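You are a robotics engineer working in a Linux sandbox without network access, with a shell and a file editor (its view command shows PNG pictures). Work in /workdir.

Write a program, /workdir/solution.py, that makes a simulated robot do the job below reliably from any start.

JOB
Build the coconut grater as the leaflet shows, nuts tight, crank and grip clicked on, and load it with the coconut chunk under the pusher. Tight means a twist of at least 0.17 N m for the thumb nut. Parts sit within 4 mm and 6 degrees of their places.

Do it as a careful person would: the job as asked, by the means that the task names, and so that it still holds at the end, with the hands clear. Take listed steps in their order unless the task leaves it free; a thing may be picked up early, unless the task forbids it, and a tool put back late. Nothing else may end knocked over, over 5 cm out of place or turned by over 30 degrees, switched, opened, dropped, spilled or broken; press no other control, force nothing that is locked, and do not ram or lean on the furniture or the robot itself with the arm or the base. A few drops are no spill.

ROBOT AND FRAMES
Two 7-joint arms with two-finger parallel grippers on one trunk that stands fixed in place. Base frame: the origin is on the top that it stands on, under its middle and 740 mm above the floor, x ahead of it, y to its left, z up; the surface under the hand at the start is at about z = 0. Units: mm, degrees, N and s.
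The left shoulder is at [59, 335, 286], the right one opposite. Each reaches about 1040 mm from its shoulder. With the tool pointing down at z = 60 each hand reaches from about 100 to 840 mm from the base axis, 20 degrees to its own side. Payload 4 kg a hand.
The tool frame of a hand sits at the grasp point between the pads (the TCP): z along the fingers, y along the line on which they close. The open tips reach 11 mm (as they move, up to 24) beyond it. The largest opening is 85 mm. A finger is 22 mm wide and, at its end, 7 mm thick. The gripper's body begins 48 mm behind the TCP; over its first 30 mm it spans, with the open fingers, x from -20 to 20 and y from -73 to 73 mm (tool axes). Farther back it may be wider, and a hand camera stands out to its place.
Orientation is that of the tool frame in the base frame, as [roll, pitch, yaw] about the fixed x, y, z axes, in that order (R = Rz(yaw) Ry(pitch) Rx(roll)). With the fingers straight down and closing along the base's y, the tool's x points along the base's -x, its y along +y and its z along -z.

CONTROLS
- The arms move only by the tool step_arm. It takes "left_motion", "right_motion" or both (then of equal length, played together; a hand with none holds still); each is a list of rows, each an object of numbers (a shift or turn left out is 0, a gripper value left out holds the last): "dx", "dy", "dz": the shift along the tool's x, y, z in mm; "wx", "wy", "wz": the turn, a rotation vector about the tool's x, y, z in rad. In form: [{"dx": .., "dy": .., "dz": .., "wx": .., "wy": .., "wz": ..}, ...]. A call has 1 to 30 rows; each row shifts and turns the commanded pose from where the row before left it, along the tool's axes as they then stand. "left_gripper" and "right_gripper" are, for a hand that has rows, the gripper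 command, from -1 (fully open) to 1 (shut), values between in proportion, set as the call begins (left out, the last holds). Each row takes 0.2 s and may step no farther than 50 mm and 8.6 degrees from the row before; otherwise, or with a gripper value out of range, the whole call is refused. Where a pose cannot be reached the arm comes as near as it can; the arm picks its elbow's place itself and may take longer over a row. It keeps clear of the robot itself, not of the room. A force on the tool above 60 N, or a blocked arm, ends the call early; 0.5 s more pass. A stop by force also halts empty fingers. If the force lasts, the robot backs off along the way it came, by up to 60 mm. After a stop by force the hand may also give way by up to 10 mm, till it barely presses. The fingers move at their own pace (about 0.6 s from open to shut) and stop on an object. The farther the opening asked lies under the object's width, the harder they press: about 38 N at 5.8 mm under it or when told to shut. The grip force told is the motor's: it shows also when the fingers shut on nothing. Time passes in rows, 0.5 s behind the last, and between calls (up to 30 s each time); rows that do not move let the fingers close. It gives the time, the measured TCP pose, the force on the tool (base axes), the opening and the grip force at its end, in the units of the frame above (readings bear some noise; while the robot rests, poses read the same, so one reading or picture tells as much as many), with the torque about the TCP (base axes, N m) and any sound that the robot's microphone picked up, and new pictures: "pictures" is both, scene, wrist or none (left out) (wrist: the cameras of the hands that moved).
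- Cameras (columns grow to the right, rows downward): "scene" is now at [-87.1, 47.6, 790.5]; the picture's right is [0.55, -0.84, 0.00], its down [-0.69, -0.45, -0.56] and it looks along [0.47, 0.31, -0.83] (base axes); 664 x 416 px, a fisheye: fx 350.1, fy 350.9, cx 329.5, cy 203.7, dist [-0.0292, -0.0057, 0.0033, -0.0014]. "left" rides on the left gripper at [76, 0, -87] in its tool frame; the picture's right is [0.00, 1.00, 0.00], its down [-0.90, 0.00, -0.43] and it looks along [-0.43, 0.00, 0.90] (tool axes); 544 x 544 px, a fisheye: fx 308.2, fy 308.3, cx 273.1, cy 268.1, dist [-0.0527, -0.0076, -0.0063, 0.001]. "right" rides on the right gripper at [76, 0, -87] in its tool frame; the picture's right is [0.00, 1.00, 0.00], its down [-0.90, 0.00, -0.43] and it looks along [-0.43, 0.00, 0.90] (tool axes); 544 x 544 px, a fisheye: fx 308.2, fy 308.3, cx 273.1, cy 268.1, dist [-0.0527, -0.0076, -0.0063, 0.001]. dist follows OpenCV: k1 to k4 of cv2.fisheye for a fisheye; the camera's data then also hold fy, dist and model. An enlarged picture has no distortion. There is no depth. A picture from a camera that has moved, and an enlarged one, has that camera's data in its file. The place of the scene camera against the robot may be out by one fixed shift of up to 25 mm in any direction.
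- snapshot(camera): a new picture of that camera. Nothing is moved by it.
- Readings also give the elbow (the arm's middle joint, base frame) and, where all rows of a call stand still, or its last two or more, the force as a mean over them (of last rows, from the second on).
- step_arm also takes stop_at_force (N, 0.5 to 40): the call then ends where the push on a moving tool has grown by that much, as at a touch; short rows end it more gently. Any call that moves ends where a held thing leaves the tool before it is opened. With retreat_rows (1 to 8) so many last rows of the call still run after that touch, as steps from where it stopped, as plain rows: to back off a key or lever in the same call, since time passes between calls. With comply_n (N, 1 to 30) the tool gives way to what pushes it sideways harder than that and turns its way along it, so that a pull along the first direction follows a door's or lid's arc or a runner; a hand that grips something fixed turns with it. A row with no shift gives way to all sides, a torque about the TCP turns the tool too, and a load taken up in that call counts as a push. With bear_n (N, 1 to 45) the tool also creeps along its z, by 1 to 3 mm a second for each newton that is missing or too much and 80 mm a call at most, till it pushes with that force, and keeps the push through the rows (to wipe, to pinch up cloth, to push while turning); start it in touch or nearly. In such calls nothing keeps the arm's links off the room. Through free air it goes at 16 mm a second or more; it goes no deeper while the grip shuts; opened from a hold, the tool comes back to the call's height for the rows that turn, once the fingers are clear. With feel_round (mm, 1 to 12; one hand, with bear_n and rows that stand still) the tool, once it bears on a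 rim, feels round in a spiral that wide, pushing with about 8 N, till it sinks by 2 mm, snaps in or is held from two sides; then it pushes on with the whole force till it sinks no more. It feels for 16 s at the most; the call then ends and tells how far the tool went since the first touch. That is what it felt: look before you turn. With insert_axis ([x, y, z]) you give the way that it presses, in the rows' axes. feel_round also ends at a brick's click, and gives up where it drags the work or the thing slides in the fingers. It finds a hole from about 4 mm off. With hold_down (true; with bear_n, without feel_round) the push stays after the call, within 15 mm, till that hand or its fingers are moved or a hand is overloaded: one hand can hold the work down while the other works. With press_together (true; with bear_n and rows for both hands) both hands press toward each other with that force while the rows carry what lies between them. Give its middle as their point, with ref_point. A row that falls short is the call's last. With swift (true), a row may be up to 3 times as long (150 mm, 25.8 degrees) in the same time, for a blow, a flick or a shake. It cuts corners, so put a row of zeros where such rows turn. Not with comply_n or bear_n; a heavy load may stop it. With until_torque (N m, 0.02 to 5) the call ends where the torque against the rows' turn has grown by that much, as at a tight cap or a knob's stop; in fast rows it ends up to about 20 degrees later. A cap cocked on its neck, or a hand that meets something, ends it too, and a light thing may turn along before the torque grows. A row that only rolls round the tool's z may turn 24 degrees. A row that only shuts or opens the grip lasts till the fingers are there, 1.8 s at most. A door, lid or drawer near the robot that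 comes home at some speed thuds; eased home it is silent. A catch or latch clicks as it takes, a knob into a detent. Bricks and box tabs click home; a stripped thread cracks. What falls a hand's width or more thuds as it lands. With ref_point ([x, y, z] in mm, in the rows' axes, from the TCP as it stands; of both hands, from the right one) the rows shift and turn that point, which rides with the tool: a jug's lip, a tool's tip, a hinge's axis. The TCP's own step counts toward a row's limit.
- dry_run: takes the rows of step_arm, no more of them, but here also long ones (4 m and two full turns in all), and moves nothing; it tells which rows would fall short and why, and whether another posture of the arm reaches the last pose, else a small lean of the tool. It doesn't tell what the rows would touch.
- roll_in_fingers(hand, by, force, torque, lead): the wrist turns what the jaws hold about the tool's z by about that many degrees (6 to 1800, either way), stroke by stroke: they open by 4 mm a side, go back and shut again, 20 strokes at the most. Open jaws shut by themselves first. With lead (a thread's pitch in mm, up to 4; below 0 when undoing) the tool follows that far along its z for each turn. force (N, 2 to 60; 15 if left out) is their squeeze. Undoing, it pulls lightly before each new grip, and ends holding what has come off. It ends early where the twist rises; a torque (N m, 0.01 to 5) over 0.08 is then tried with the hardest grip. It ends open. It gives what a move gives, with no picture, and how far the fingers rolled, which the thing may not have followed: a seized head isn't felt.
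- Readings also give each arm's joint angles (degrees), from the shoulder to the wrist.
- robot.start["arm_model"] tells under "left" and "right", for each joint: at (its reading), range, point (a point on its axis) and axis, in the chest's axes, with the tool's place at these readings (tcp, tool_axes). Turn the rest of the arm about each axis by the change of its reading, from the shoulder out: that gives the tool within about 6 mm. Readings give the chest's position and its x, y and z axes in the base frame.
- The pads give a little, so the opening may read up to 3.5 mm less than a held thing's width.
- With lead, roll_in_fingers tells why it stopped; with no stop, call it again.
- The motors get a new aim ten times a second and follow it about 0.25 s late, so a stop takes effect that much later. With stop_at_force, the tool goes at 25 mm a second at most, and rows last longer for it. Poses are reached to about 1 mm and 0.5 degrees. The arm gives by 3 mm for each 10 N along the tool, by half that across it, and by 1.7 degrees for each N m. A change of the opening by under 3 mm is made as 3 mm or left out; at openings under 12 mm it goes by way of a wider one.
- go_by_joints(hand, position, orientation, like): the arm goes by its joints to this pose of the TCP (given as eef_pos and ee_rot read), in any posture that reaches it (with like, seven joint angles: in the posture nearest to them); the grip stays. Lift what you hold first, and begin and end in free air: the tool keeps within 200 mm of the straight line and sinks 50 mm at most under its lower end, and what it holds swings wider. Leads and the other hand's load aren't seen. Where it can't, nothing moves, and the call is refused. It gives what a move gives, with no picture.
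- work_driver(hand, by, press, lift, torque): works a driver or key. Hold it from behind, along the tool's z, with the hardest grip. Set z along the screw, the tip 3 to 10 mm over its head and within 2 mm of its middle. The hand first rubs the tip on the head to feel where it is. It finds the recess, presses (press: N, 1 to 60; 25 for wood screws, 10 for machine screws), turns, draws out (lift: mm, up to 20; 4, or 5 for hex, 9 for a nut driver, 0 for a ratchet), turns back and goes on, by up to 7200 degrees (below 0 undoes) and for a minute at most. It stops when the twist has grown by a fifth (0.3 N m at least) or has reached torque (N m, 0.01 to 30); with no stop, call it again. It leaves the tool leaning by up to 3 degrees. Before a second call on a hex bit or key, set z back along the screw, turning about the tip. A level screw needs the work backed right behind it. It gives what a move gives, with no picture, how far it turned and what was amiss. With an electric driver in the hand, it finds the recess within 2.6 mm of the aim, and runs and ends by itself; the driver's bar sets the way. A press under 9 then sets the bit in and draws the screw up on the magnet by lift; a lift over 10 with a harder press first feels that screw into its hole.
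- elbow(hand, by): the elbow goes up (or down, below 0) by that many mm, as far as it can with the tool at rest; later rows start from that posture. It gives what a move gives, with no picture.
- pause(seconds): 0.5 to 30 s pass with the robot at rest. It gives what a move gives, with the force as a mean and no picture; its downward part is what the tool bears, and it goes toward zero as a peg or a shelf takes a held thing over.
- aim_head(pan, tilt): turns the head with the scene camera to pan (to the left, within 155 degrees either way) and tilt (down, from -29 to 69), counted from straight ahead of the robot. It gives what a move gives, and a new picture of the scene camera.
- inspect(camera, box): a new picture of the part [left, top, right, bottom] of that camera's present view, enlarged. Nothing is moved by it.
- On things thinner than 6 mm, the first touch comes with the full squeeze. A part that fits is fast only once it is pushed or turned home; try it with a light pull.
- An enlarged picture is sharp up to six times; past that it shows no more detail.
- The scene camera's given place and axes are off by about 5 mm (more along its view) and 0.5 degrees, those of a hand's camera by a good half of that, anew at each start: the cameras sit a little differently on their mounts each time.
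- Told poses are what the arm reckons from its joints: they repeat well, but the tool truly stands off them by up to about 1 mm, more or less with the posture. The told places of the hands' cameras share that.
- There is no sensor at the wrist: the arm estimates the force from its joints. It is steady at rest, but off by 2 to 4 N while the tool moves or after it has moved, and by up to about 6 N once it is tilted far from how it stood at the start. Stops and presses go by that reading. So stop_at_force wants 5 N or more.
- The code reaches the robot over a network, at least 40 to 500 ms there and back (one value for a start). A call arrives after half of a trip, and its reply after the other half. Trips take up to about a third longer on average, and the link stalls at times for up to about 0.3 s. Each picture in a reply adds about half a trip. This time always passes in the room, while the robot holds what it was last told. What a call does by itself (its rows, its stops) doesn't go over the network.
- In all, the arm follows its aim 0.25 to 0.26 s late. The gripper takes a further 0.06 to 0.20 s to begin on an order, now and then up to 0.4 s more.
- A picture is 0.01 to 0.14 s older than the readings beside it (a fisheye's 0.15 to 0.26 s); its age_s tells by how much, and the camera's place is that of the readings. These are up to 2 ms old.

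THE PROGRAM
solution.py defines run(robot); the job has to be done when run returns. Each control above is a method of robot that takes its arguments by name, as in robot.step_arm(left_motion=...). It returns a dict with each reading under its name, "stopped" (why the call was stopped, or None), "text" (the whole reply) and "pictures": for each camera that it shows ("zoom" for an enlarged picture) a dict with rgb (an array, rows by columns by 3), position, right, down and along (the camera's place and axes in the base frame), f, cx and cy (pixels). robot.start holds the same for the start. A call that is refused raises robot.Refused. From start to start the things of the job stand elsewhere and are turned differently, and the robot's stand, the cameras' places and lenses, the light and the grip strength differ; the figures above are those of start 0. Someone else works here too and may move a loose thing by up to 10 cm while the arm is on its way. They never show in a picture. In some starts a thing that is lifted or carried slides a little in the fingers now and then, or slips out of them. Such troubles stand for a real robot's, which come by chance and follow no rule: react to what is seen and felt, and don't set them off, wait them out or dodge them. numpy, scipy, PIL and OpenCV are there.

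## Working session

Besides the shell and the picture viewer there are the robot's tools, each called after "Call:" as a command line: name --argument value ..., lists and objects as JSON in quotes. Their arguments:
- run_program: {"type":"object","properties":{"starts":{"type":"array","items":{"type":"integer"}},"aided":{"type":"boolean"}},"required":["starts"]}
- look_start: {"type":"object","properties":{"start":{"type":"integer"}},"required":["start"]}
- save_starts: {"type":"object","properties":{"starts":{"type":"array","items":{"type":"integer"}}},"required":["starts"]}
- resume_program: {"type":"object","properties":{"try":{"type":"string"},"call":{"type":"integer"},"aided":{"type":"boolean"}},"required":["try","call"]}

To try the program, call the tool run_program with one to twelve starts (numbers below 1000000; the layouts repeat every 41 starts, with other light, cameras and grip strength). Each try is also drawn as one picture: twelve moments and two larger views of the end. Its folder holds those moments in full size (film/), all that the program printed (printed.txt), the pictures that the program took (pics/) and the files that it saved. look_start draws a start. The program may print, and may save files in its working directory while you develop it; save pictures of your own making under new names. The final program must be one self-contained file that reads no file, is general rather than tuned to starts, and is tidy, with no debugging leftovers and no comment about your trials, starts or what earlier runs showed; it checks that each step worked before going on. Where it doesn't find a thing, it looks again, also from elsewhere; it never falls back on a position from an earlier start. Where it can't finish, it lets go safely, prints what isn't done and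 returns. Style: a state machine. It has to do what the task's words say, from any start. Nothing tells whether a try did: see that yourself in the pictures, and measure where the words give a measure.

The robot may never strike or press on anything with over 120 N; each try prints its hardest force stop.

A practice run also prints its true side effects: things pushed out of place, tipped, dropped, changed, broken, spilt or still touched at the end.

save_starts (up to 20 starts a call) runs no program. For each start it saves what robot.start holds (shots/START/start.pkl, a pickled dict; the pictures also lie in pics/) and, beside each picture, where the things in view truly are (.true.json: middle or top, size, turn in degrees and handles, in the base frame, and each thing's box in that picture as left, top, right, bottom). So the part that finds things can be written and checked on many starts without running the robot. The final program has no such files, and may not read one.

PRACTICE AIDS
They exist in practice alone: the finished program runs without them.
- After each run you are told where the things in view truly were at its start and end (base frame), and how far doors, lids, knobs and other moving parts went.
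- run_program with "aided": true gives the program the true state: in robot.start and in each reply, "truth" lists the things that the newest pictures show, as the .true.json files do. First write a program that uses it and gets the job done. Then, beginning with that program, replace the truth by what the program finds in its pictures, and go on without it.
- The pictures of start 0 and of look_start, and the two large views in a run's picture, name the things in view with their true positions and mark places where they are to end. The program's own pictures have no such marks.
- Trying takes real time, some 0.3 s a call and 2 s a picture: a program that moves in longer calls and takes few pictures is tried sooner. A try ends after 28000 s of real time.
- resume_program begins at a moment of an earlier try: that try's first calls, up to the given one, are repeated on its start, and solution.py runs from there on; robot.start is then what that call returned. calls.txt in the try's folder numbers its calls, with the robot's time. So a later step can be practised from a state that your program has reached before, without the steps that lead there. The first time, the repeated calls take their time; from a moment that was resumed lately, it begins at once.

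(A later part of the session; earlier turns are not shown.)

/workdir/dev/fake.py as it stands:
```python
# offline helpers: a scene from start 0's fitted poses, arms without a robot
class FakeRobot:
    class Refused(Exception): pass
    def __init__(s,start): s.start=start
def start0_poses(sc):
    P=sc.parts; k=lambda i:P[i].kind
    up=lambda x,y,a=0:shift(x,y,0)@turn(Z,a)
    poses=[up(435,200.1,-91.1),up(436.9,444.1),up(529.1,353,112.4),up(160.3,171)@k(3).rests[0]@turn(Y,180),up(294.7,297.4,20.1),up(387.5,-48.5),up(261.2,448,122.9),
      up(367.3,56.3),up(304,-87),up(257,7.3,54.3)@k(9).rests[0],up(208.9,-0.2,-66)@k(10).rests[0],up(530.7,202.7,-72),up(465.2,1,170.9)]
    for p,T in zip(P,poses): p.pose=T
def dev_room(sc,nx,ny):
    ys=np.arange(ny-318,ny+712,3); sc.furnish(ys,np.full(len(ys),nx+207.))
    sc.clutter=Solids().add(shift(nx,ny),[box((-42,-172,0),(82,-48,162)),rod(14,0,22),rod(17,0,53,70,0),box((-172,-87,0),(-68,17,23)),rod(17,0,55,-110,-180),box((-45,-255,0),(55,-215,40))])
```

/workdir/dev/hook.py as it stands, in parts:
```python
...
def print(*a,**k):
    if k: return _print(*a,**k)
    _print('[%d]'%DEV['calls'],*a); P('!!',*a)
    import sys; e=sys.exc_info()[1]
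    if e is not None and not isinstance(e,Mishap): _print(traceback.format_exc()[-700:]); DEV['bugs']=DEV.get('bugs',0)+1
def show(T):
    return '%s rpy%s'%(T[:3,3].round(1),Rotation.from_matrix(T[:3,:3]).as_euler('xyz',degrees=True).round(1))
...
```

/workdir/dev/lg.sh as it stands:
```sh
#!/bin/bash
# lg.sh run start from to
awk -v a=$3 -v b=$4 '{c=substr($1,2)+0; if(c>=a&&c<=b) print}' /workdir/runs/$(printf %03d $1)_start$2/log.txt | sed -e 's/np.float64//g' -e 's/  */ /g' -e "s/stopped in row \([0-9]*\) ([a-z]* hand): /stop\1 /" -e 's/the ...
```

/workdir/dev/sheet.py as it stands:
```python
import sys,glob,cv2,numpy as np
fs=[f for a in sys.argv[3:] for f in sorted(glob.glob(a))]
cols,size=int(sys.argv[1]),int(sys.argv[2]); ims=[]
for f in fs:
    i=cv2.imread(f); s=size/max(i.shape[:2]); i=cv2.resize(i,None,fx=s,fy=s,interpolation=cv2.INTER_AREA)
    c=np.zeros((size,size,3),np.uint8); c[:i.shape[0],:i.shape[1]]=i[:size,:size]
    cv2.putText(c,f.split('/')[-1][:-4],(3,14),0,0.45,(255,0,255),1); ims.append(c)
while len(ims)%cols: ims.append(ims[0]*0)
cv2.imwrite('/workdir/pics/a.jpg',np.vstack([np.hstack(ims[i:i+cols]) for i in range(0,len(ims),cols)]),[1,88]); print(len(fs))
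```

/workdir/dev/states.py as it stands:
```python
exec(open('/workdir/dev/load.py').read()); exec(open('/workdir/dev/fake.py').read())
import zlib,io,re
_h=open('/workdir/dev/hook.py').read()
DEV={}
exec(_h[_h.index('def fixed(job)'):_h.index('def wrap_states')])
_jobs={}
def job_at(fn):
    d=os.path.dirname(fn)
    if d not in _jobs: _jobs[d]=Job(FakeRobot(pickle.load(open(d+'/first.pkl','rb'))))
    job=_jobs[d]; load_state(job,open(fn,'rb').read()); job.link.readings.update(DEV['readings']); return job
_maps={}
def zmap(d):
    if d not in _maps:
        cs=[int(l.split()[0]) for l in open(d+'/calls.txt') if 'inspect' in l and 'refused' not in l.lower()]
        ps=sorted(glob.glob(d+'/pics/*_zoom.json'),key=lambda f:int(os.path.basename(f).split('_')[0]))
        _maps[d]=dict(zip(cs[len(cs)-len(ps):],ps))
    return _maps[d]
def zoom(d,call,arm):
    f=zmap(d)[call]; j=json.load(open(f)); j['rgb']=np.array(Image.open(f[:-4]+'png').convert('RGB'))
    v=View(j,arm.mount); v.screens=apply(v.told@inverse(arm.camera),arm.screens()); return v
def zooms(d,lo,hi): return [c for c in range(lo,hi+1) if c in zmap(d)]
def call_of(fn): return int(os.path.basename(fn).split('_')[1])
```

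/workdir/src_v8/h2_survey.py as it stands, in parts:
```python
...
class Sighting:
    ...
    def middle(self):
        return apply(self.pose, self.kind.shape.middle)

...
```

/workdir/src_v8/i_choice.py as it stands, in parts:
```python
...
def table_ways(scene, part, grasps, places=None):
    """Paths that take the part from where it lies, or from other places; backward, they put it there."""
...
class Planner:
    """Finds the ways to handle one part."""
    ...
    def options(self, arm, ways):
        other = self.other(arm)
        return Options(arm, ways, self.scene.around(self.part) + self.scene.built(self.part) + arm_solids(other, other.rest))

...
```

```bash
cd /workdir && dev/lg.sh 45 22 0 2000 150 | grep -v "lag\|merit" | grep -v "none #" | awk '/APPROACH crank grip/{f=1} f' | head -60; tail -3 runs/045_start22/log.txt | cut -c1-400
```

```text
[608 1317s] APPROACH crank grip 
[612 1335s] GRASP crank grip right 4.0 [0.19, 0.11, -0.98]
[614 1336s] locate grip 0.85 d[-1.5 -1.3 -0.7] r[ 0. -0. 0.4] err[-1.1 0.7 -0.3] y32.0 t88 #174
[616 1339s] locate grip 0.82 d[ 0.8 -0.4 -0.6] r[ 0. -0. -0.2] err[-0.3 0.4 -0.8] y32.0 t88 #175
[617 1342s] step right 10 {'t_force': 10} [179.7, 176.8, 25.9] F [0.6, 0.7, 1.0] w 35.6 0.0 
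[618 1344s] step right 3 {'gripper': 1.0} [179.8, 176.8, 26.1] F [1.1, 0.9, 1.0] w 20.0 43.9 
[618 1344s] LIFT crank grip 
[620 1349s] CARRY crank grip 
[621 1349s] locate grip 0.78 d[-0.2 0. -0.4] r[ 0.2 -0.1 0.6] err[-0.2 1. -1.4] y34.0 t88 #176
[623 1356s] go right dq 30 off 26.0 [ 32. 20. -24. 82. 7. 80. 28.] [343.5, 3.7, 316.5] ['heard: thud, thud', 'stopped (right hand): the held thing lef
[623 1356s] !! carry: the right arm was stopped on its way
[623 1356s] RECOVER crank grip 
[624 1357s] CHOOSE 
[624 1357s] SEARCH 
[627 1362s] blob [ 453. -169.] 137 grip 0.10 err[-112.8 -260.1 0.4] y-15.0 t87 #177
[628 1362s] blob [560. 91.] 116 grip 0.92 err[-0.1 3. 0.5] y-15.0 t87 #178
[629 1362s] blob [ 381. -169.] 106 grip 0.55 err[-179.3 -263.5 0.4] y-15.0 t87 #179
[629 1362s] CHOOSE 
[629 1362s] APPROACH pusher 
[630 1369s] GRASP pusher right 7.1 [-0.0, 0.0, -1.0]
[632 1371s] locate pusher 0.87 d[-1.3 -0.7 -0.3] r[0. 0. 0.7] err[-1.7 1.4 -0.8] y90.0 t0 #180
[634 1373s] locate pusher 0.83 d[ 0.2 -0.1 -0.3] r[ 0. 0. -0.1] err[-1.5 1.2 -1.1] y90.0 t0 #181
[635 1376s] step right 10 {'t_force': 10} [414.3, -77.4, 55.8] F [0.4, -0.8, 1.6] w 46.0 0.0 
[636 1378s] step right 3 {'gripper': 1.0} [414.5, -77.3, 55.8] F [0.3, -0.9, 1.8] w 32.0 44.3 
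[636 1378s] LIFT pusher 
[638 1383s] CARRY pusher 
[639 1383s] locate pusher 0.84 d[ 0.8 -0.2 -0.3] r[ 0.2 -0.6 0.1] err[-0.7 0.2 -0.5] y90.0 t0 #182
[640 1387s] SET_DOWN pusher right 6.9 [-0.01, -0.01, -1.0]
[641 1387s] locate pusher 0.87 d[ 0.1 -0.3 -0.2] r[0. 0.2 0. ] err[-0. -0.3 -1.3] y90.0 t1 #183
[643 1392s] step right 8 {'t_force': 7} [206.7, -0.1, 55.9] F [0.3, -1.6, 4.6] w 32.0 44.0 
[648 1399s] locate pusher 0.76 d[-1.1 0.5 -0.3] r[ 0. 0. -0.8] err[-1.1 0.5 -0.8] y90.0 t0 #184
[648 1399s] CHOOSE 
[648 1399s] FINISH pusher 
[650 1407s] !! Not done: crank grip, coconut chunk, pusher
[650 1407s] end; cpu 232 s
[651 1407s] audit bowl[1,0,0] y-145 t0 post[0,0,0] y-180 t0 pin[0,-4,1] y-2 t3 cradle[0,0,0] y-1 t0 drum[-3,0,1] y-91 t90 hood[0,-1,1] y-1 t0 nut[0,0,
[650 1407s] !! Not done: crank grip, coconut chunk, pusher
[650 1407s] end; cpu 232 s
[651 1407s] audit bowl[1,0,0] y-145 t0 post[0,0,0] y-180 t0 pin[0,-4,1] y-2 t3 cradle[0,0,0] y-1 t0 drum[-3,0,1] y-91 t90 hood[0,-1,1] y-1 t0 nut[0,0,1] y-60 t0 nut[1,0,1] y-166 t0 crank[-2,-3,1] y-92 t90 grip ? chunk ? pusher ?
```

```bash
cd /workdir && cat > dev/t42.py <<'EOF'
exec(open('/workdir/dev/states.py').read())
job=job_at('runs/045_start22/state_0648_CHOOSE.pkl'); sc=job.scene; p=sc.grip
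print(show(p.pose),p.middle)
for T,h,r in sc.furniture.entries[-6:]: print('leaf',(T[:3,3]-T[:3,:3]@(h*(1,0,0))+T[:3,:3]@np.array([0,0,20-h[2]])).round(),h)
for T,h,r in sc.clutter.entries: print('cl',T[:3,3].round(),h.round())
for q in sc.parts:
    if not q.fitted: print(q.kind.label,q.middle.round())
w=table_ways(sc,p,p.kind.grasps); print(len(w.paths),np.isfinite(w.prices).sum(),np.sort(w.prices)[:10])
for a in job.arms:
    o=Planner(sc,p,job.arms).options(a,w); print(a.side,len(o.path),np.sort(o.price)[:5])
print([ (t['name'],np.round(t['centre']),t.get('size')) for t in DEV['readings']['truth']])
EOF
OMP_NUM_THREADS=1 python3 dev/t42.py; python3 dev/sheet.py 2 600 runs/045_start22/R178*
```

```text
[570.6 113.9  10.5] rpy[ 87.6   0.  -14.4] [564.94  92.06  11.46]
leaf [ 591. -398.   -0.] [ 60.  100.5 160. ]
leaf [ 591. -225.   -0.] [ 60.  99. 160.]
leaf [585. -54.  -0.] [ 60.  99. 160.]
leaf [582. 117.  -0.] [ 60.  99. 160.]
leaf [582. 288.  -0.] [ 60.  99. 160.]
leaf [582. 459.  -0.] [ 60.  99. 160.]
cl [ 261. -207.   20.] [62. 62. 20.]
cl [ 270. -351.   20.] [26. 26. 20.]
cl [ 400. -292.   20.] [76. 84. 20.]
cl [ 382. -405.   20.] [48. 26. 20.]
cl [ 378. -166.   20.] [17. 22. 20.]
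cl [ 450. -171.   20.] [26. 26. 20.]
cl [ 261. -207.   65.] [53. 53. 25.]
cl [ 270. -351.   58.] [17. 17. 18.]
cl [ 396. -288.   65.] [71. 80. 25.]
cl [ 410. -400.   46.] [12. 12.  6.]
cl [ 450. -171.   58.] [17. 17. 18.]
cl [ 266. -207.  113.] [30. 35. 23.]
cl [ 405. -284.  131.] [62. 66. 41.]
crank grip [565.  92.  11.]
coconut chunk [523. 386.  12.]
pusher [206.   0.  34.]
102 0 [inf inf inf inf inf inf inf inf inf inf]
left 0 []
right 0 []
[('green grater base', array([438., 191.,  23.]), [190.0, 120.0, 46.0]), ('white catch bowl', array([446., 222.,  37.]), [86.0, 86.0, 43.0]), ('square post', array([428., 152.,  67.]), [28.0, 28.0, 101.0]), ('lock pin', array([418., 155.,  32.]), [18.0, 71.0, 18.0]), ('drum cradle', array([428., 152., 136.]), [56.0, 132.0, 70.0]), ('grater drum', array([425., 143., 151.]), [50.0, 50.0, 92.0]), ('feed hood', array([427., 153., 190.]), [56.0, 132.0, 78.0]), ('coconut chunk', array([524., 385.,  12.]), [24.0, 24.0, 24.0]), ('wooden pusher', array([207.,   0.,  35.]), [32.0, 32.0, 69.0]), ('thumb nut', array([374., 167., 171.]), [25.0, 24.0, 24.0]), ('thumb nut', array([482., 137., 171.]), [25.0, 24.0, 24.0]), ('grater crank', array([410.,  97., 118.]), [90.0, 24.0, 32.0]), ('crank grip', array([565.,  89.,  11.]), [24.0, 24.0, 45.0]), ('scrap tin', array([ 260., -205.,   11.]), [100.0, 100.0, 22.0]), ('brass top nut', array([ 380., -170.,   11.]), [27.0, 26.0, 21.0]), ('rusty cone', array([ 450., -170.,   26.]), [32.0, 30.0, 52.0])]
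1
```

View /workdir/pics/a.jpg

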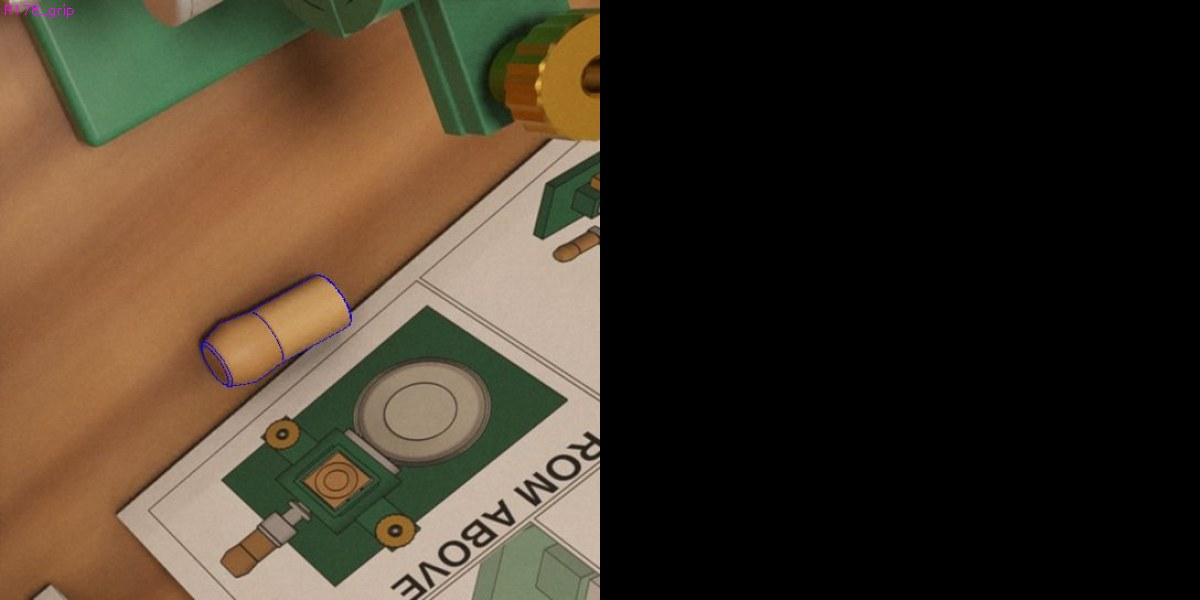

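```bash
cd /workdir && for d in runs/045_start*; do s=${d##*start}; grep -n "left the tool\|the held thing lef\|has left the fingers" $d/log.txt | while IFS=: read n rest; do echo "== $s: $(sed -n "${n}p" $d/log.txt | sed 's/  */ /g' | cut -c1-150)"; head -$n $d/log.txt | grep "LIFT" | tail -1;  tail -n +$n $d/log.txt | grep -m3 "blob.*0\.[7-9]\|blob.* 1\.[0-9][0-9] err\|GRASP" | sed 's/  */ /g' | cut -c1-120; done; done
```

```text
== 10: [127 373s] step right 8 {} [398.2, 22.4, 63.7] F [-1.8, -0.4, 0.7] w 0.0 32.1 ['stopped in row 8 (right hand): the held thing left the tool; the comma
[126 371s] LIFT lock pin 
[133 386s] blob [411. 52.] 143 pin 1.07 err[-0.5 0.3 -0. ] y5.0 t0 #58
[138 400s] GRASP lock pin right 3.8 [-0.02, 0.26, -0.97]
[177 483s] GRASP drum cradle left 3.9 [0.05, 0.25, -0.97]
== 10: [800 1820s] step right 5 {} [465.3, 154.5, 173.7] F [-1.3, -0.8, -0.2] w 0.0 31.5 ['heard: thud', 'stopped in row 5 (right hand): the held thing left 
[738 1687s] LIFT crank grip 
== 11: [384 815s] go left dq 34 off 7.2 [ 35. 10. -17. 98. 4. 73. -94.] [298.2, 53.6, 299.6] ['heard: thud', 'stopped (left hand): the held thing left the to
[380 807s] LIFT thumb nut 
[389 819s] blob [330. -52.] 219 nut 0.93 err[-2. 0.2 0.2] y-127.0 t72 #131
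[391 819s] blob [328. -71.] 93 nut 0.80 err[ -6.6 -30.9 0.9] y-127.0 t72 #133
[395 830s] GRASP thumb nut left 18.6 [0.06, -0.04, -1.0]
== 13: [260 638s] step left 9 {} [475.9, 195.5, 186.3] F [0.9, 0.8, -1.3] w 0.0 22.1 ['heard: thud', 'stopped in row 6 (left hand): the held thing left the t
[258 633s] LIFT thumb nut 
[265 643s] blob [492. 214.] 91 nut 1.06 err[1.6 0.1 0.1] y161.0 t90 #107
[267 654s] GRASP thumb nut left 17.1 [0.13, 0.36, -0.92]
[290 706s] GRASP thumb nut left 9.2 [-0.71, 0.0, -0.71]
== 14: [178 461s] step left 9 {} [193.7, 17.8, 206.5] F [1.6, -0.7, -1.3] w 0.0 29.9 ['stopped in row 8 (left hand): the held thing left the tool; the comman
[176 457s] LIFT lock pin 
[184 470s] blob [121. -77.] 145 pin 0.87 err[ 1.4 1.2 -0. ] y126.0 t0 #73
[188 482s] GRASP lock pin left 3.4 [-0.2, -0.16, -0.97]
[255 580s] GRASP lock pin left 2.8 [0.0, -0.0, -1.0]
== 16: [151 441s] step left 8 {} [458.4, 447.0, 167.9] F [2.6, 0.3, 0.1] w 0.0 23.6 ['stopped in row 4 (left hand): the held thing left the tool; the command
[149 438s] LIFT catch bowl 
[156 448s] blob [453. 465.] 1023 bowl 0.73 err[-2.9 2.3 0.1] y-8.0 t0 #73
[164 465s] GRASP catch bowl left 0.5 [-0.15, 0.08, -0.98]
[173 480s] blob [454. 468.] 1016 bowl 0.73 err[1.4 3.5 0.1] y-8.0 t0 #79
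== 22: [623 1356s] go right dq 30 off 26.0 [ 32. 20. -24. 82. 7. 80. 28.] [343.5, 3.7, 316.5] ['heard: thud, thud', 'stopped (right hand): the held thing lef
[618 1344s] LIFT crank grip 
[628 1362s] blob [560. 91.] 116 grip 0.92 err[-0.1 3. 0.5] y-15.0 t87 #178
[630 1369s] GRASP pusher right 7.1 [-0.0, 0.0, -1.0]
== 5: [495 1047s] step right 9 {} [305.8, 47.2, 185.1] F [-1.5, 0.4, -1.1] w 0.0 29.5 ['stopped in row 6 (right hand): the held thing left the tool; the com
[493 1043s] LIFT crank 
[500 1052s] blob [351. -0.] 216 crank 1.17 err[ 0.5 1.8 -0.7] y-169.0 t88 #137
[505 1065s] GRASP crank right 6.0 [0.01, 0.26, -0.96]
[519 1093s] blob [ 263. -190.] 801 crank 0.72 err[ -55. -186.3 -0.7] y-169.0 t88 #143
== 5: [512 1074s] step right 8 {} [384.3, -12.1, 59.6] F [-0.4, 0.4, 0.2] w 0.0 29.5 ['stopped in row 6 (right hand): the held thing left the tool; the comm
[511 1073s] LIFT crank 
[519 1093s] blob [ 263. -190.] 801 crank 0.72 err[ -55. -186.3 -0.7] y-169.0 t88 #143
[520 1093s] blob [349. 2.] 214 crank 0.89 err[ 3.4 2.2 -0.7] y-169.0 t88 #144
[527 1111s] GRASP crank right 3.7 [0.01, 0.27, -0.96]
== 5: [604 1255s] go right dq 18 off 26.7 [ 58. 39. -2. 69. -15. 96. -43.] [218.0, 90.0, 245.8] ['heard: thud', 'stopped (right hand): the held thing left t
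[600 1247s] LIFT crank grip 
[610 1267s] blob [230. 86.] 78 grip 1.11 err[ 0.2 0.4 -0.4] y-40.0 t180 #173
[614 1286s] GRASP crank grip left 11.2 [-0.62, 0.35, -0.7]
[637 1338s] GRASP crank grip right 4.6 [0.15, -0.15, -0.98]
== 6: [211 493s] go right dq 50 off 20.5 [ 55. 32. 2. 98. -1. 60. -14.] [302.1, 4.0, 137.6] ['heard: thud', 'stopped (right hand): the held thing left the t
[207 485s] LIFT lock pin 
[215 499s] blob [268. -73.] 168 pin 1.20 err[ 1.8 -1.8 -0.1] y-86.0 t90 #94
[217 504s] GRASP lock pin right 6.1 [0.02, -0.26, -0.97]
[242 550s] GRASP drum cradle left 1.7 [0.0, -0.0, -1.0]
== 6: [720 1496s] go right dq 26 off 25.9 [ 11. 46. -20. 83. -22. 80. -62.] [370.3, -14.4, 180.8] ['heard: thud', 'stopped (right hand): the held thing left
[716 1488s] LIFT crank grip 
[725 1506s] blob [226. -92.] 155 grip 1.11 err[1.6 0. 0.4] y165.0 t87 #224
[727 1511s] GRASP crank grip right 2.4 [-0.07, -0.21, -0.98]
[837 1711s] GRASP crank grip right 2.0 [-0.68, 0.0, -0.73]
```

```bash
cd /workdir && for s in 3 5 6 8 10 11 13 14 15; do echo "$s: $(grep 'audit' runs/045_start$s/log.txt | cut -d' ' -f4-)"; done; for s in 5 11 13 14; do echo "== $s"; dev/lg.sh 45 $s 0 2000 130 | grep -v "lag\|merit" | awk '/INSERT coconut/{f=1} f' | grep -m4 "chunk"; done
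```

```text
3: bowl[0,1,0] y29 t0 post[0,1,0] y0 t0 pin[1,-3,1] y0 t3 cradle[0,1,0] y0 t0 drum[2,1,1] y-90 t90 hood[1,0,1] y0 t0 nut[0,1,1] y-85 t0 nut[-1,1,1] y-155 t0 crank[2,1,1] y154 t90 grip[2,1,2] y90 t90 chunk[-1,2,0] y179 t1 pusher[1,-1,1] y0 t1
5: bowl[0,1,0] y107 t0 post[0,0,0] y0 t0 pin[0,-3,1] y0 t3 cradle[0,0,0] y0 t0 drum[1,0,1] y-90 t90 hood[0,0,1] y0 t0 nut[0,0,1] y-120 t0 nut[-1,0,1] y168 t0 crank[2,1,1] y98 t90 grip[1,1,3] y-89 t90 chunk ? pusher ?
6: bowl[0,2,0] y63 t0 post[0,1,1] y-180 t0 pin[1,-3,1] y-6 t72 cradle[0,2,0] y0 t0 drum[0,1,1] y-89 t90 hood[0,1,1] y0 t0 nut[0,2,1] y150 t0 nut[-1,1,1] y-124 t0 crank[0,4,0] y101 t90 grip[0,6,2] y91 t90 chunk[-2,4,1] y89 t2 pusher[0,-1,1] y-90 t2
8: bowl[0,1,0] y-33 t0 post[0,0,0] y0 t0 pin[0,-2,1] y0 t3 cradle[0,0,0] y0 t0 drum[-2,0,1] y-90 t90 hood ? nut ? nut ? crank ? grip ? chunk ? pusher ?
10: bowl[0,-1,0] y-21 t0 post[-1,1,0] y0 t0 pin[0,-3,1] y0 t3 cradle[-1,1,0] y-1 t0 drum[-3,1,1] y-91 t90 hood[-1,0,1] y-1 t0 nut[-1,1,1] y121 t0 nut[0,1,1] y70 t0 crank[-3,-1,0] y-96 t90 grip ? chunk ? pusher ?
11: bowl[0,0,0] y20 t0 post[0,0,0] y0 t0 pin[0,-3,1] y1 t3 cradle[0,1,0] y0 t0 drum[2,1,1] y-88 t91 hood[0,0,1] y-1 t0 nut[0,1,1] y88 t0 nut[1,1,1] y13 t0 crank[2,-1,0] y-108 t91 grip[1,-2,2] y89 t91 chunk ? pusher ?
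13: bowl[-1,1,0] y-81 t0 post[1,0,0] y-180 t0 pin[1,-4,1] y1 t3 cradle[0,1,0] y0 t0 drum[2,1,1] y-88 t91 hood[1,0,1] y0 t0 nut[0,1,1] y91 t0 nut[0,-111,1] y91 t0 crank[2,2,0] y155 t91 grip[1,2,2] y-87 t91 chunk ? pusher ?
14: bowl[1,1,0] y98 t0 post[0,0,0] y0 t0 pin[0,-4,1] y1 t3 cradle[0,1,0] y0 t0 drum[0,0,1] y-90 t90 hood[0,0,1] y0 t0 nut[0,1,1] y-110 t0 nut[-1,1,1] y4 t0 crank[0,1,0] y122 t90 grip[0,2,2] y-89 t90 chunk[1,3,0] y-180 t3 pusher[1,2,1] y-180 t3
15: bowl[0,-1,0] y153 t0 post[0,0,1] y1 t0 pin[0,-4,1] y1 t3 cradle[-1,0,0] y1 t0 drum[1,0,1] y-89 t90 hood[-1,0,1] y0 t0 nut[0,1,1] y-19 t0 nut[-1,0,1] y27 t0 crank[1,2,1] y91 t90 grip[2,4,3] y-89 t90 chunk[-1,1,0] y-1 t2 pusher[-1,1,1] y90 t2
== 5
[765 1559s] INSERT coconut chunk 
[767 1564s] RELEASE coconut chunk 
[771 1571s] VERIFY coconut chunk 
[772 1571s] locate chunk 0.98 d[-1.6 3.6 0.7] r[-2.2 -0.7 0.8] err[-2.1 -1.2 -0.7] y91.0 t7 #229
== 11
[660 1302s] INSERT coconut chunk 
[662 1308s] RELEASE coconut chunk 
[666 1314s] VERIFY coconut chunk 
[667 1314s] locate chunk 0.94 d[ 2.5 -2.7 0.2] r[1.4 2.1 0.3] err[ 1.9 0.4 -1.9] y89.0 t11 #203
== 13
[720 1620s] INSERT coconut chunk 
[722 1627s] RELEASE coconut chunk 
[726 1634s] VERIFY coconut chunk 
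[727 1634s] locate chunk 0.99 d[3.5 2.9 0.6] r[-1.1 3.2 -3.3] err[-1. 0. -1.9] y89.0 t11 #202
== 14
[756 1506s] INSERT coconut chunk 
[758 1512s] RELEASE coconut chunk 
[762 1518s] VERIFY coconut chunk 
[763 1518s] locate chunk 0.00 d[0. 0. 0.] r[-0. -0. -0.] err[-0. 1.1 -2.5] y145.0 t8 #226
```

```bash
cd /workdir && for s in 22 14 3; do echo "== $s"; dev/lg.sh 45 $s 0 2000 150 | grep -v "merit" | awk '/INSERT lock pin/{buf=""} {buf=buf"\n"$0} /CHOOSE/{if(buf~/VERIFY lock pin/ && !d){print buf; d=1}}'; done; cat shots/0/pics/*scene.true.json | head -60
```

```text
== 22

[188 478s] INSERT lock pin 
[189 482s] lag [-0. -0.1 0.4] -0.2 0.1 deg
[190 482s] locate base 0.75 d[-0.3 -0. -0. ] r[ 0. 0. -0.] err[-3. 1.9 -1.3] y-105.0 t0 #79
[191 488s] lag [-0. -0. 1.2] -3.9 0.2 deg
[191 488s] step right 23 {'t_force': 8} [386.7, 163.9, 48.6] F [-3.5, -1.6, 2.2] w 18.0 43.7 ['stop23 force
[191 488s] RELEASE lock pin 
[195 494s] VERIFY lock pin 
[196 494s] locate pin 0.80 d[0.3 0.2 0.7] r[ 0.5 -0. -0.3] err[ 0.2 0.9 -2.1] y-105.0 t3 #80
[196 494s] CHOOSE 
== 14

[305 666s] INSERT lock pin 
[306 668s] lag [-0.6 0.4 -0.1] -0.3 0.4 deg
[307 668s] locate base 0.57 d[0.2 0.4 0.1] r[ 0. -0. 0.2] err[ 3. 3.2 -1. ] y-35.0 t0 #116
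[308 673s] lag [-0.2 0.1 1.1] -8.5 0.4 deg
[308 673s] step right 23 {'t_force': 8} [447.5, 139.6, 49.5] F [0.5, -0.3, -0.2] w 18.0 37.1 ['stop20 force
[309 674s] lag [ 0. -0. 0.] -4.8 0.3 deg
[309 674s] RELEASE lock pin 
[313 680s] VERIFY lock pin 
[314 680s] locate pin 0.66 d[-2. -1.4 -1. ] r[2.8 3.5 1. ] err[ 2.3 4.4 -3.2] y-35.0 t3 #117
[314 680s] CHOOSE 
== 3

[159 431s] INSERT lock pin 
[160 435s] lag [-0. -0.8 0.3] 0.1 0.5 deg
[161 435s] locate base 0.75 d[-1.5 0.7 0. ] r[ 0. -0. 0.9] err[ 1.5 0.9 -0.3] y-90.0 t0 #70
[162 440s] lag [0. 1.1 0.3] -7.5 0.5 deg
[162 440s] step right 23 {'t_force': 8} [384.4, 105.7, 47.7] F [-0.9, 1.2, -0.9] w 18.1 39.9 ['stop22 force
[163 442s] lag [ 0. 0.2 -0.1] -4.1 0.4 deg
[163 442s] RELEASE lock pin 
[167 448s] VERIFY lock pin 
[168 448s] locate pin 0.78 d[-2.3 -0. -0.8] r[4.9 0.5 0.9] err[ 1.1 1.1 -2.6] y-90.0 t3 #71
[168 448s] CHOOSE 
{"time_s": 0.0, "things": [{"name": "green grater base", "centre": [435.0, 199.0, 23.0], "size": [190.0, 120.0, 46.0], "yaw": -91.0, "tilt": 0, "foot_top_z": [0.0, 46.0], "box": [344, 174, 425, 240]}, {"name": "white catch bowl", "centre": [437.0, 444.0, 21.0], "size": [86.0, 86.0, 43.0], "yaw": -155.0, "tilt": 0, "foot_top_z": [0.0, 43.0], "box": [295, 146, 325, 174]}, {"name": "square post", "centre": [529.0, 353.0, 51.0], "size": [28.0, 28.0, 101.0], "yaw": 112.0, "tilt": 0, "foot_top_z": [0.0, 101.0], "box": [348, 134, 362, 163]}, {"name": "lock pin", "centre": [160.0, 156.0, 9.0], "size": [18.0, 71.0, 18.0], "yaw": 180.0, "tilt": 0, "foot_top_z": [0.0, 18.0], "box": [331, 285, 359, 306]}, {"name": "drum cradle", "centre": [295.0, 297.0, 35.0], "size": [56.0, 132.0, 70.0], "yaw": 20.0, "tilt": 0, "foot_top_z": [0.0, 70.0], "box": [298, 205, 353, 233]}, {"name": "grater drum", "centre": [388.0, -48.0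, 46.0], "size": [50.0, 50.0, 92.0], "yaw": 17.0, "tilt": 0, "foot_top_z": [0.0, 93.0], "box": [450, 246, 476, 273]}, {"name": "feed hood", "centre": [261.0, 448.0, 39.0], "size": [56.0, 132.0, 78.0], "yaw": 123.0, "tilt": 0, "foot_top_z": [0.0, 78.0], "box": [259, 185, 283, 232]}, {"name": "coconut chunk", "centre": [531.0, 202.0, 12.0], "size": [24.0, 24.0, 24.0], "yaw": -72.0, "tilt": 0, "foot_top_z": [0.0, 24.0], "box": [396, 173, 406, 185]}, {"name": "wooden pusher", "centre": [465.0, 2.0, 35.0], "size": [32.0, 32.0, 69.0], "yaw": 171.0, "tilt": 0, "foot_top_z": [0.0, 69.0], "box": [446, 216, 467, 240]}, {"name": "thumb nut", "centre": [304.0, -87.0, 12.0], "size": [25.0, 24.0, 24.0], "yaw": -47.0, "tilt": 0, "foot_top_z": [0.0, 24.0], "box": [456, 290, 469, 302]}, {"name": "thumb nut", "centre": [367.0, 57.0, 12.0], "size": [25.0, 24.0, 24.0], "yaw": -145.0, "tilt": 0, "foot_top_z": [0.0, 24.0], "box": [417, 242, 429, 254]}, {"name": "grater crank", "centre": [289.0, 26.0, 11.0], "size": [90.0, 24.0, 32.0], "yaw": 54.0, "tilt": 88, "foot_top_z": [-4.0, 25.0], "box": [404, 264, 430, 300]}, {"name": "crank grip", "centre": [188.0, -9.0, 11.0], "size": [24.0, 24.0, 45.0], "yaw": 24.0, "tilt": 88, "foot_top_z": [-1.0, 24.0], "box": [408, 311, 419, 332]}, {"name": "brass top nut", "centre": [380.0, -170.0, 11.0], "size": [27.0, 26.0, 21.0], "yaw": -90.0, "tilt": 0, "foot_top_z": [0.0, 21.0], "box": [493, 282, 505, 293]}, {"name": "rusty cone", "centre": [450.0, -170.0, 26.0], "size": [32.0, 30.0, 52.0], "yaw": -90.0, "tilt": 0, "foot_top_z": [0.0, 52.0], "box": [501, 255, 518, 273]}, {"name": "scrap tin", "centre": [260.0, -205.0, 11.0], "size": [100.0, 100.0, 22.0], "yaw": -90.0, "tilt": 0, "foot_top_z": [0.0, 22.0], "box": [468, 303, 521, 363]}]}
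```

```bash
cd /workdir && python3 dev/sheet.py 3 600 runs/045_start22/L079* runs/045_start22/L080* runs/045_start3/L071*; ls pics | head -50; cat runs/045_start22/printed.txt | head; ls runs/045_start22 | grep -v "^[LR][0-9]\|^state"
```

```text
3
a.jpg
a.png
b.jpg
b.png
c.jpg
leaf0.png
leaf1.png
leaf2.png
m_base.jpg
m_base2.jpg
m_bowl.jpg
m_bowl2.jpg
m_cradle.jpg
m_crank.jpg
m_drum.jpg
m_grip.jpg
m_hood.jpg
m_nut.jpg
m_pin.jpg
m_post.jpg
m_pusher.jpg
starts.png
v_base.jpg
v_bowl.jpg
v_chunk.jpg
v_cradle.jpg
v_crank.jpg
v_drum.jpg
v_grip.jpg
v_hood.jpg
v_nut.jpg
v_pin.jpg
v_post.jpg
v_pusher.jpg
[227] grasp: the grater drum is not where it was
[623] carry: the right arm was stopped on its way
[650] Not done: crank grip, coconut chunk, pusher
calls.txt
film
film.png
first.pkl
log.txt
pics
printed.txt
solution.py
```

View /workdir/pics/a.jpg

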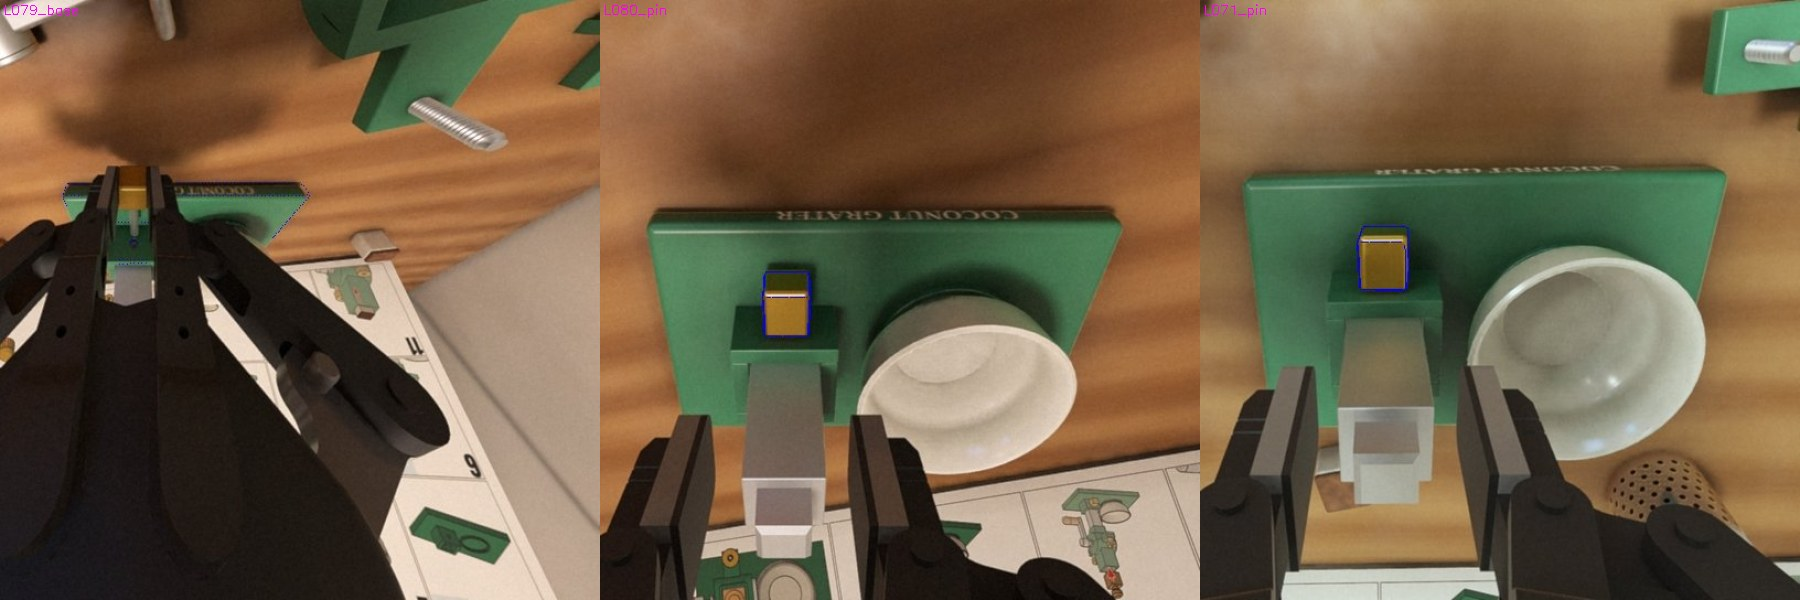

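```bash
cd /workdir && python3 -c "
from PIL import Image
for k in range(3): print(Image.open(f'pics/leaf{k}.png').size)
"; grep -n "VERIFY\|GRASP" runs/045_start22/log.txt | head -40
```

```text
(2176, 544)
(2176, 544)
(2176, 544)
72:[85 301s] GRASP catch bowl left 1.7 [-0.15, 0.09, -0.98]
91:[106 333s] VERIFY catch bowl 
95:[108 336s] GRASP post left 0.6 [0.0, 0.0, -1.0]
114:[129 368s] VERIFY post 
118:[131 375s] GRASP thumb nut left 7.7 [-0.0, -0.0, -1.0]
133:[154 420s] GRASP lock pin right 15.6 [0.21, -0.32, -0.92]
147:[175 462s] GRASP lock pin right 3.1 [0.18, -0.18, -0.97]
165:[195 494s] VERIFY lock pin 
169:[197 497s] GRASP drum cradle right 1.6 [0.01, 0.0, -1.0]
189:[220 533s] VERIFY drum cradle 
194:[223 539s] GRASP grater drum right 1.7 [-0.61, 0.35, -0.71]
208:[237 566s] GRASP grater drum right 1.6 [-0.68, 0.18, -0.71]
228:[258 602s] VERIFY grater drum 
234:[263 612s] GRASP feed hood left 4.5 [-0.5, -0.04, -0.87]
254:[284 649s] VERIFY feed hood 
260:[286 653s] GRASP thumb nut left 1.3 [0.0, 0.0, -1.0]
282:[399 892s] VERIFY thumb nut 
288:[402 897s] GRASP thumb nut left 1.0 [-0.0, 0.0, -1.0]
310:[515 1136s] VERIFY thumb nut 
316:[518 1144s] GRASP crank left 9.3 [-0.04, 0.67, -0.74]
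330:[541 1187s] GRASP crank right 2.9 [0.07, -0.26, -0.96]
364:[583 1262s] VERIFY crank 
401:[612 1335s] GRASP crank grip right 4.0 [0.19, 0.11, -0.98]
419:[630 1369s] GRASP pusher right 7.1 [-0.0, 0.0, -1.0]
```

View /workdir/pics/leaf1.png

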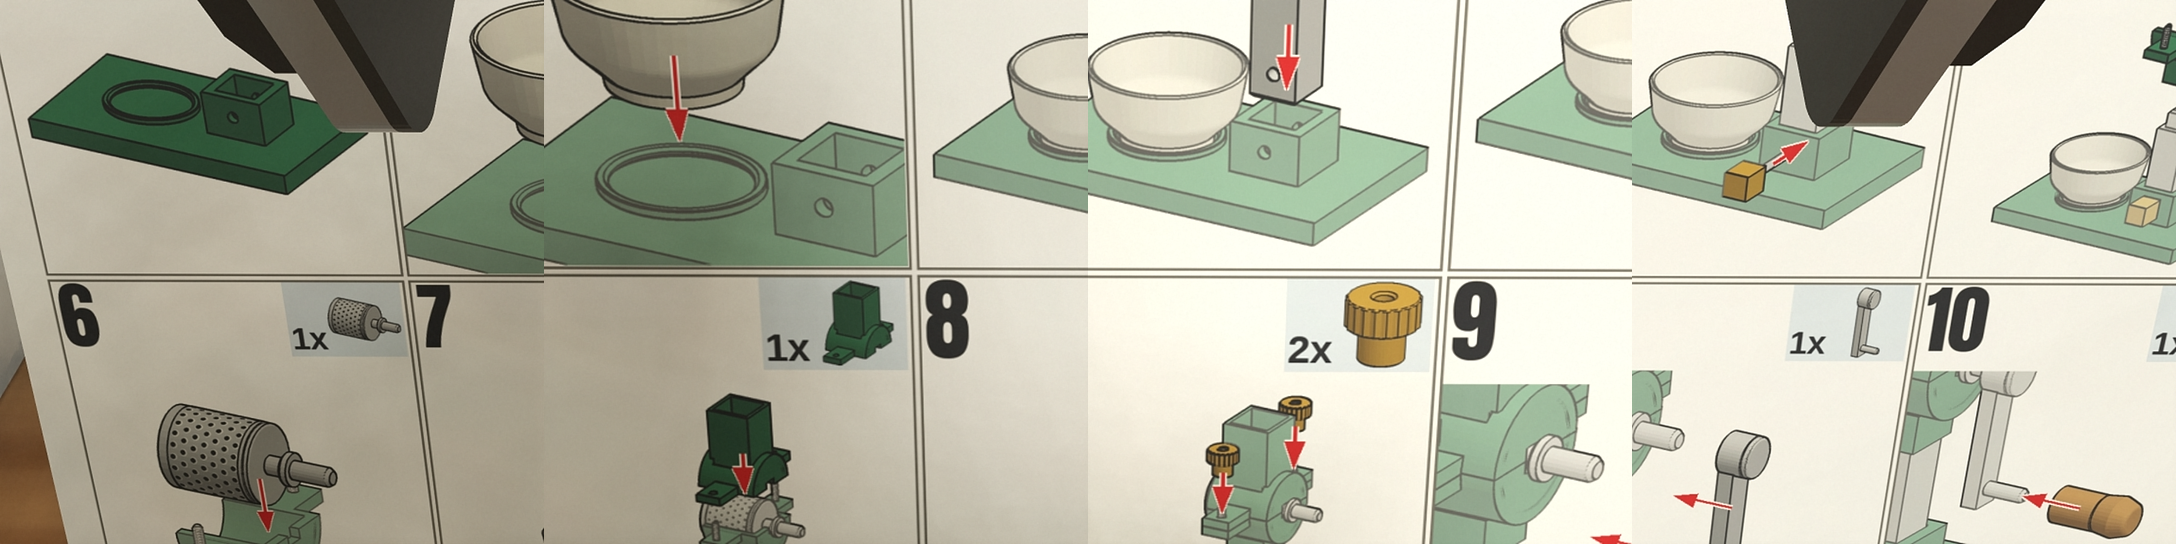

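```bash
cd /workdir && grep -n -A8 "base" dev/models.py | head -40; cat dev/t36.py; ls /tmp/views_*
```

```text
3: base=dict(L=95,W=60,z0=1.8,z1=15.8,r=3,si=14.5,so=21.5,st=46,sx=40,ri=29,ro=31.8,rt=20.1,rx=-33,hz=31.7,hr=3.5),
4- bowl=dict(r0=26.4,z1=5,r2=37.3,z2=15.5,r3=40.8,z3=28,r4=43.2,z4=42.5,r5=40.1,r7=34.3,z7=16.5,r8=22.6,z8=3.1),
5- post=dict(c=12.5,cz=2,h=13.95,H=85,t=9,tz=99,t2=7,top=101,hz=16,hr=4),
6- pin=dict(h=9,L=20,rr=1.5,r=3,z1=-46,r2=1.2,z2=-51),
7- cradle=dict(ri=25.7,ro=32,x0=-28,x1=22,x2=28,nw=7,nd=6.5,z=49.5,b=16.6,ew=12.1,el=66.1,e0=42.3,e1=49.3,sr=3,st=68.8,sy=56),
8- hood=dict(ri=25.7,ro=32,x0=-28,x1=22,x2=28,nw=7,nd=6.5,ci=17.2,co=20.7,ct=77.8,ew=12.1,el=66.1,e0=0.2,e1=7.8,hr=3.7,sy=56),
9- drum=dict(R=25.1,H=53.1,r=6,c0=65.3,c1=68.8,cr=10.6,z=90.2,rt=4.3,top=92.5),
10- grip=dict(b=4.3,b2=5.9,r0=10.1,r1=10.6,z1=26,r2=12.1,z2=36.4,r3=9.2,z3=44.4,r4=8,z4=45.2),
11- nut=dict(b=3.3,r0=8,z0=12.6,r1=12.2,z1=23.8,b2=4.3),
--
19:def m_base(L,W,z0,z1,r,si,so,st,sx,ri,ro,rt,rx,hz,hr):
20-    return [block((-L,-W,z0),(L,W,z1),r),tube(si,so,z1,st,4).placed(shift(sx)),tube(ri,ro,z1,rt,32).placed(shift(rx)),*(mark((sx,s*so,hz),s*Y,hr) for s in both)]
21-def m_bowl(r0,z1,r2,z2,r3,z3,r4,z4,r5,r7,z7,r8,z8):
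22-    return [lathe([(0,0),(r0,0),(r0,z1),(r2,z2),(r3,z3),(r4,z4),(r5,z4),(r3-3,z3),(r7,z7),(r8,z8),(0,z8)],40)]
23-def m_post(c,cz,h,H,t,tz,t2,top,hz,hr):
24-    return [lathe([(0,0),(c,0),(h,cz),(h,H),(t,H),(t,tz),(t2,top),(0,top)],4),*(mark((0,s*h,hz),s*Y,hr) for s in both)]
25-def m_pin(h,L,rr,r,z1,r2,z2):
26-    return [block((-h,-h,0),(h,h,L),rr),lathe([(0,0),(r,0),(r,z1),(r2,z2),(0,z2)],20)]
27-def m_cradle(ri,ro,x0,x1,x2,nw,nd,z,b,ew,el,e0,e1,sr,st,sy):
--
43:DIMS['base2']=dict(DIMS['base']); DIMS['base2'].update(z0=2,z1=16,hz=32)
44:def m_base2(**D):
45:    p=m_base(**D); p[0].lines=[]; return p
46-DIMS['bowl2']=dict(r0=26.4,z1=5,r1=32.5,z2=9.5,r2=37.3,z3=16.5,r3=40.5,z4=27,r4=43.1,top=42.7,r5=40,r8=22.5,z8=3.1)
47-def m_bowl2(r0,z1,r1,z2,r2,z3,r3,z4,r4,top,r5,r8,z8):
48-    return [lathe([(0,0),(r0,0),(r0,z1),(r1,z2),(r2,z3),(r3,z4),(r4,top),(r5,top),(r3-3,z4),(r2-3,z3+1),(r1-2,z2+2),(r8,z8),(0,z8)],40)]
exec(open('/workdir/dev/load.py').read()); exec(open('/workdir/dev/models.py').read())
key=sys.argv[1]; items=[]; D=dict(DIMS[key]); make=globals()['m_'+key]
mk=lambda D:Shape(make(**D))
for vv,T,s,d,z in pickle.load(open(f'/tmp/views_{key}.pkl','rb')):
    v=View.__new__(View); vars(v).update(vv); v.cache={}; items.append([v,T,s,d,z])
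def carry(S,pts):
    a,b=S.ends[:,0],S.ends[:,1]; t=np.clip(((pts[:,None]-a)*(b-a)).sum(2)/np.maximum(S.lengths**2,1e-9),0,1)
    dist=np.linalg.norm(a+t[...,None]*(b-a)-pts[:,None],axis=2); k=dist.argmin(1); return k,t[np.arange(len(pts)),k][:,None]
tiltfree=0.02 if key in('crank','grip','pin') else 0.004
for reach in (2,2,1.5,1.5,1.2,1,0.8,0.8):
    S=mk(D); Sd={k:mk({**D,k:D[k]+0.01}) for k in D}; n=len(D); H=np.eye(n)*4; g=np.zeros(n); back=[]; sc=[]
    for it in items:
        v,T=it[:2]; m=match_edges(v,S,T,reach,500); e=m.errors(v,T); k,t=carry(S,m.points)
        Jp=np.stack([(m.errors(v,pose(T[:3,3])@from_twist(tw)@inverse(pose(T[:3,3]))@T)-e)/tw.sum() for tw in np.diag([.01]*3+[1e-4]*3)],1)
        Jd=[]
        for name,s in Sd.items():
            if s.ends.shape!=S.ends.shape: Jd.append(0*e); continue
            m.points=s.ends[k,0]+t*(s.ends[k,1]-s.ends[k,0]); Jd.append((m.errors(v,T)-e)/0.01)
        Jd=np.stack(Jd,1); w=m.weights/(1+(e/(0.35*reach))**2)**2/max(0.25*reach,0.3)**2*0.3
        A=Jp.T@(Jp*w[:,None])+np.diag(1/np.array([3,3,0.05,tiltfree,tiltfree,.05])**2); B=Jp.T@(Jd*w[:,None]); gp=Jp.T@(w*e)
        H+=Jd.T@(Jd*w[:,None])-B.T@np.linalg.solve(A,B); g+=Jd.T@(w*e)-B.T@np.linalg.solve(A,gp); back.append((A,B,gp)); sc.append((m.weights*(abs(e)<.5)).mean())
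    x=-np.linalg.solve(H,g)
    for name,dx in zip(D,x): D[name]+=dx
    for it,(A,B,gp) in zip(items,back):
        c=pose(it[1][:3,3]); it[1]=c@from_twist(-np.linalg.solve(A,gp+B@x))@inverse(c)@it[1]
print(key,{k:round(float(v),1) for k,v in D.items()},'score %.2f -> %.2f'%(np.mean([i[2] for i in items]),np.mean(sc)), 'low z %.2f'%np.mean([apply(i[1],mk(D).corners)[:,2].min() for i in items]))
def ov(v,T):
    im=overlay(v,[(mk(D),T)],1,(255,0,0)); return im
pick=[items[i] for i in np.linspace(0,len(items)-1,6).astype(int)|1 if i<len(items)]
sheet([ov(it[0],it[1]) for it in pick],f'pics/m_{key}.jpg',3,544)
/tmp/views_base.pkl
/tmp/views_base2.pkl
/tmp/views_bowl.pkl
/tmp/views_bowl2.pkl
/tmp/views_chunk.pkl
/tmp/views_cradle.pkl
/tmp/views_crank.pkl
/tmp/views_drum.pkl
/tmp/views_grip.pkl
/tmp/views_hood.pkl
/tmp/views_nut.pkl
/tmp/views_pin.pkl
/tmp/views_post.pkl
/tmp/views_pusher.pkl
```

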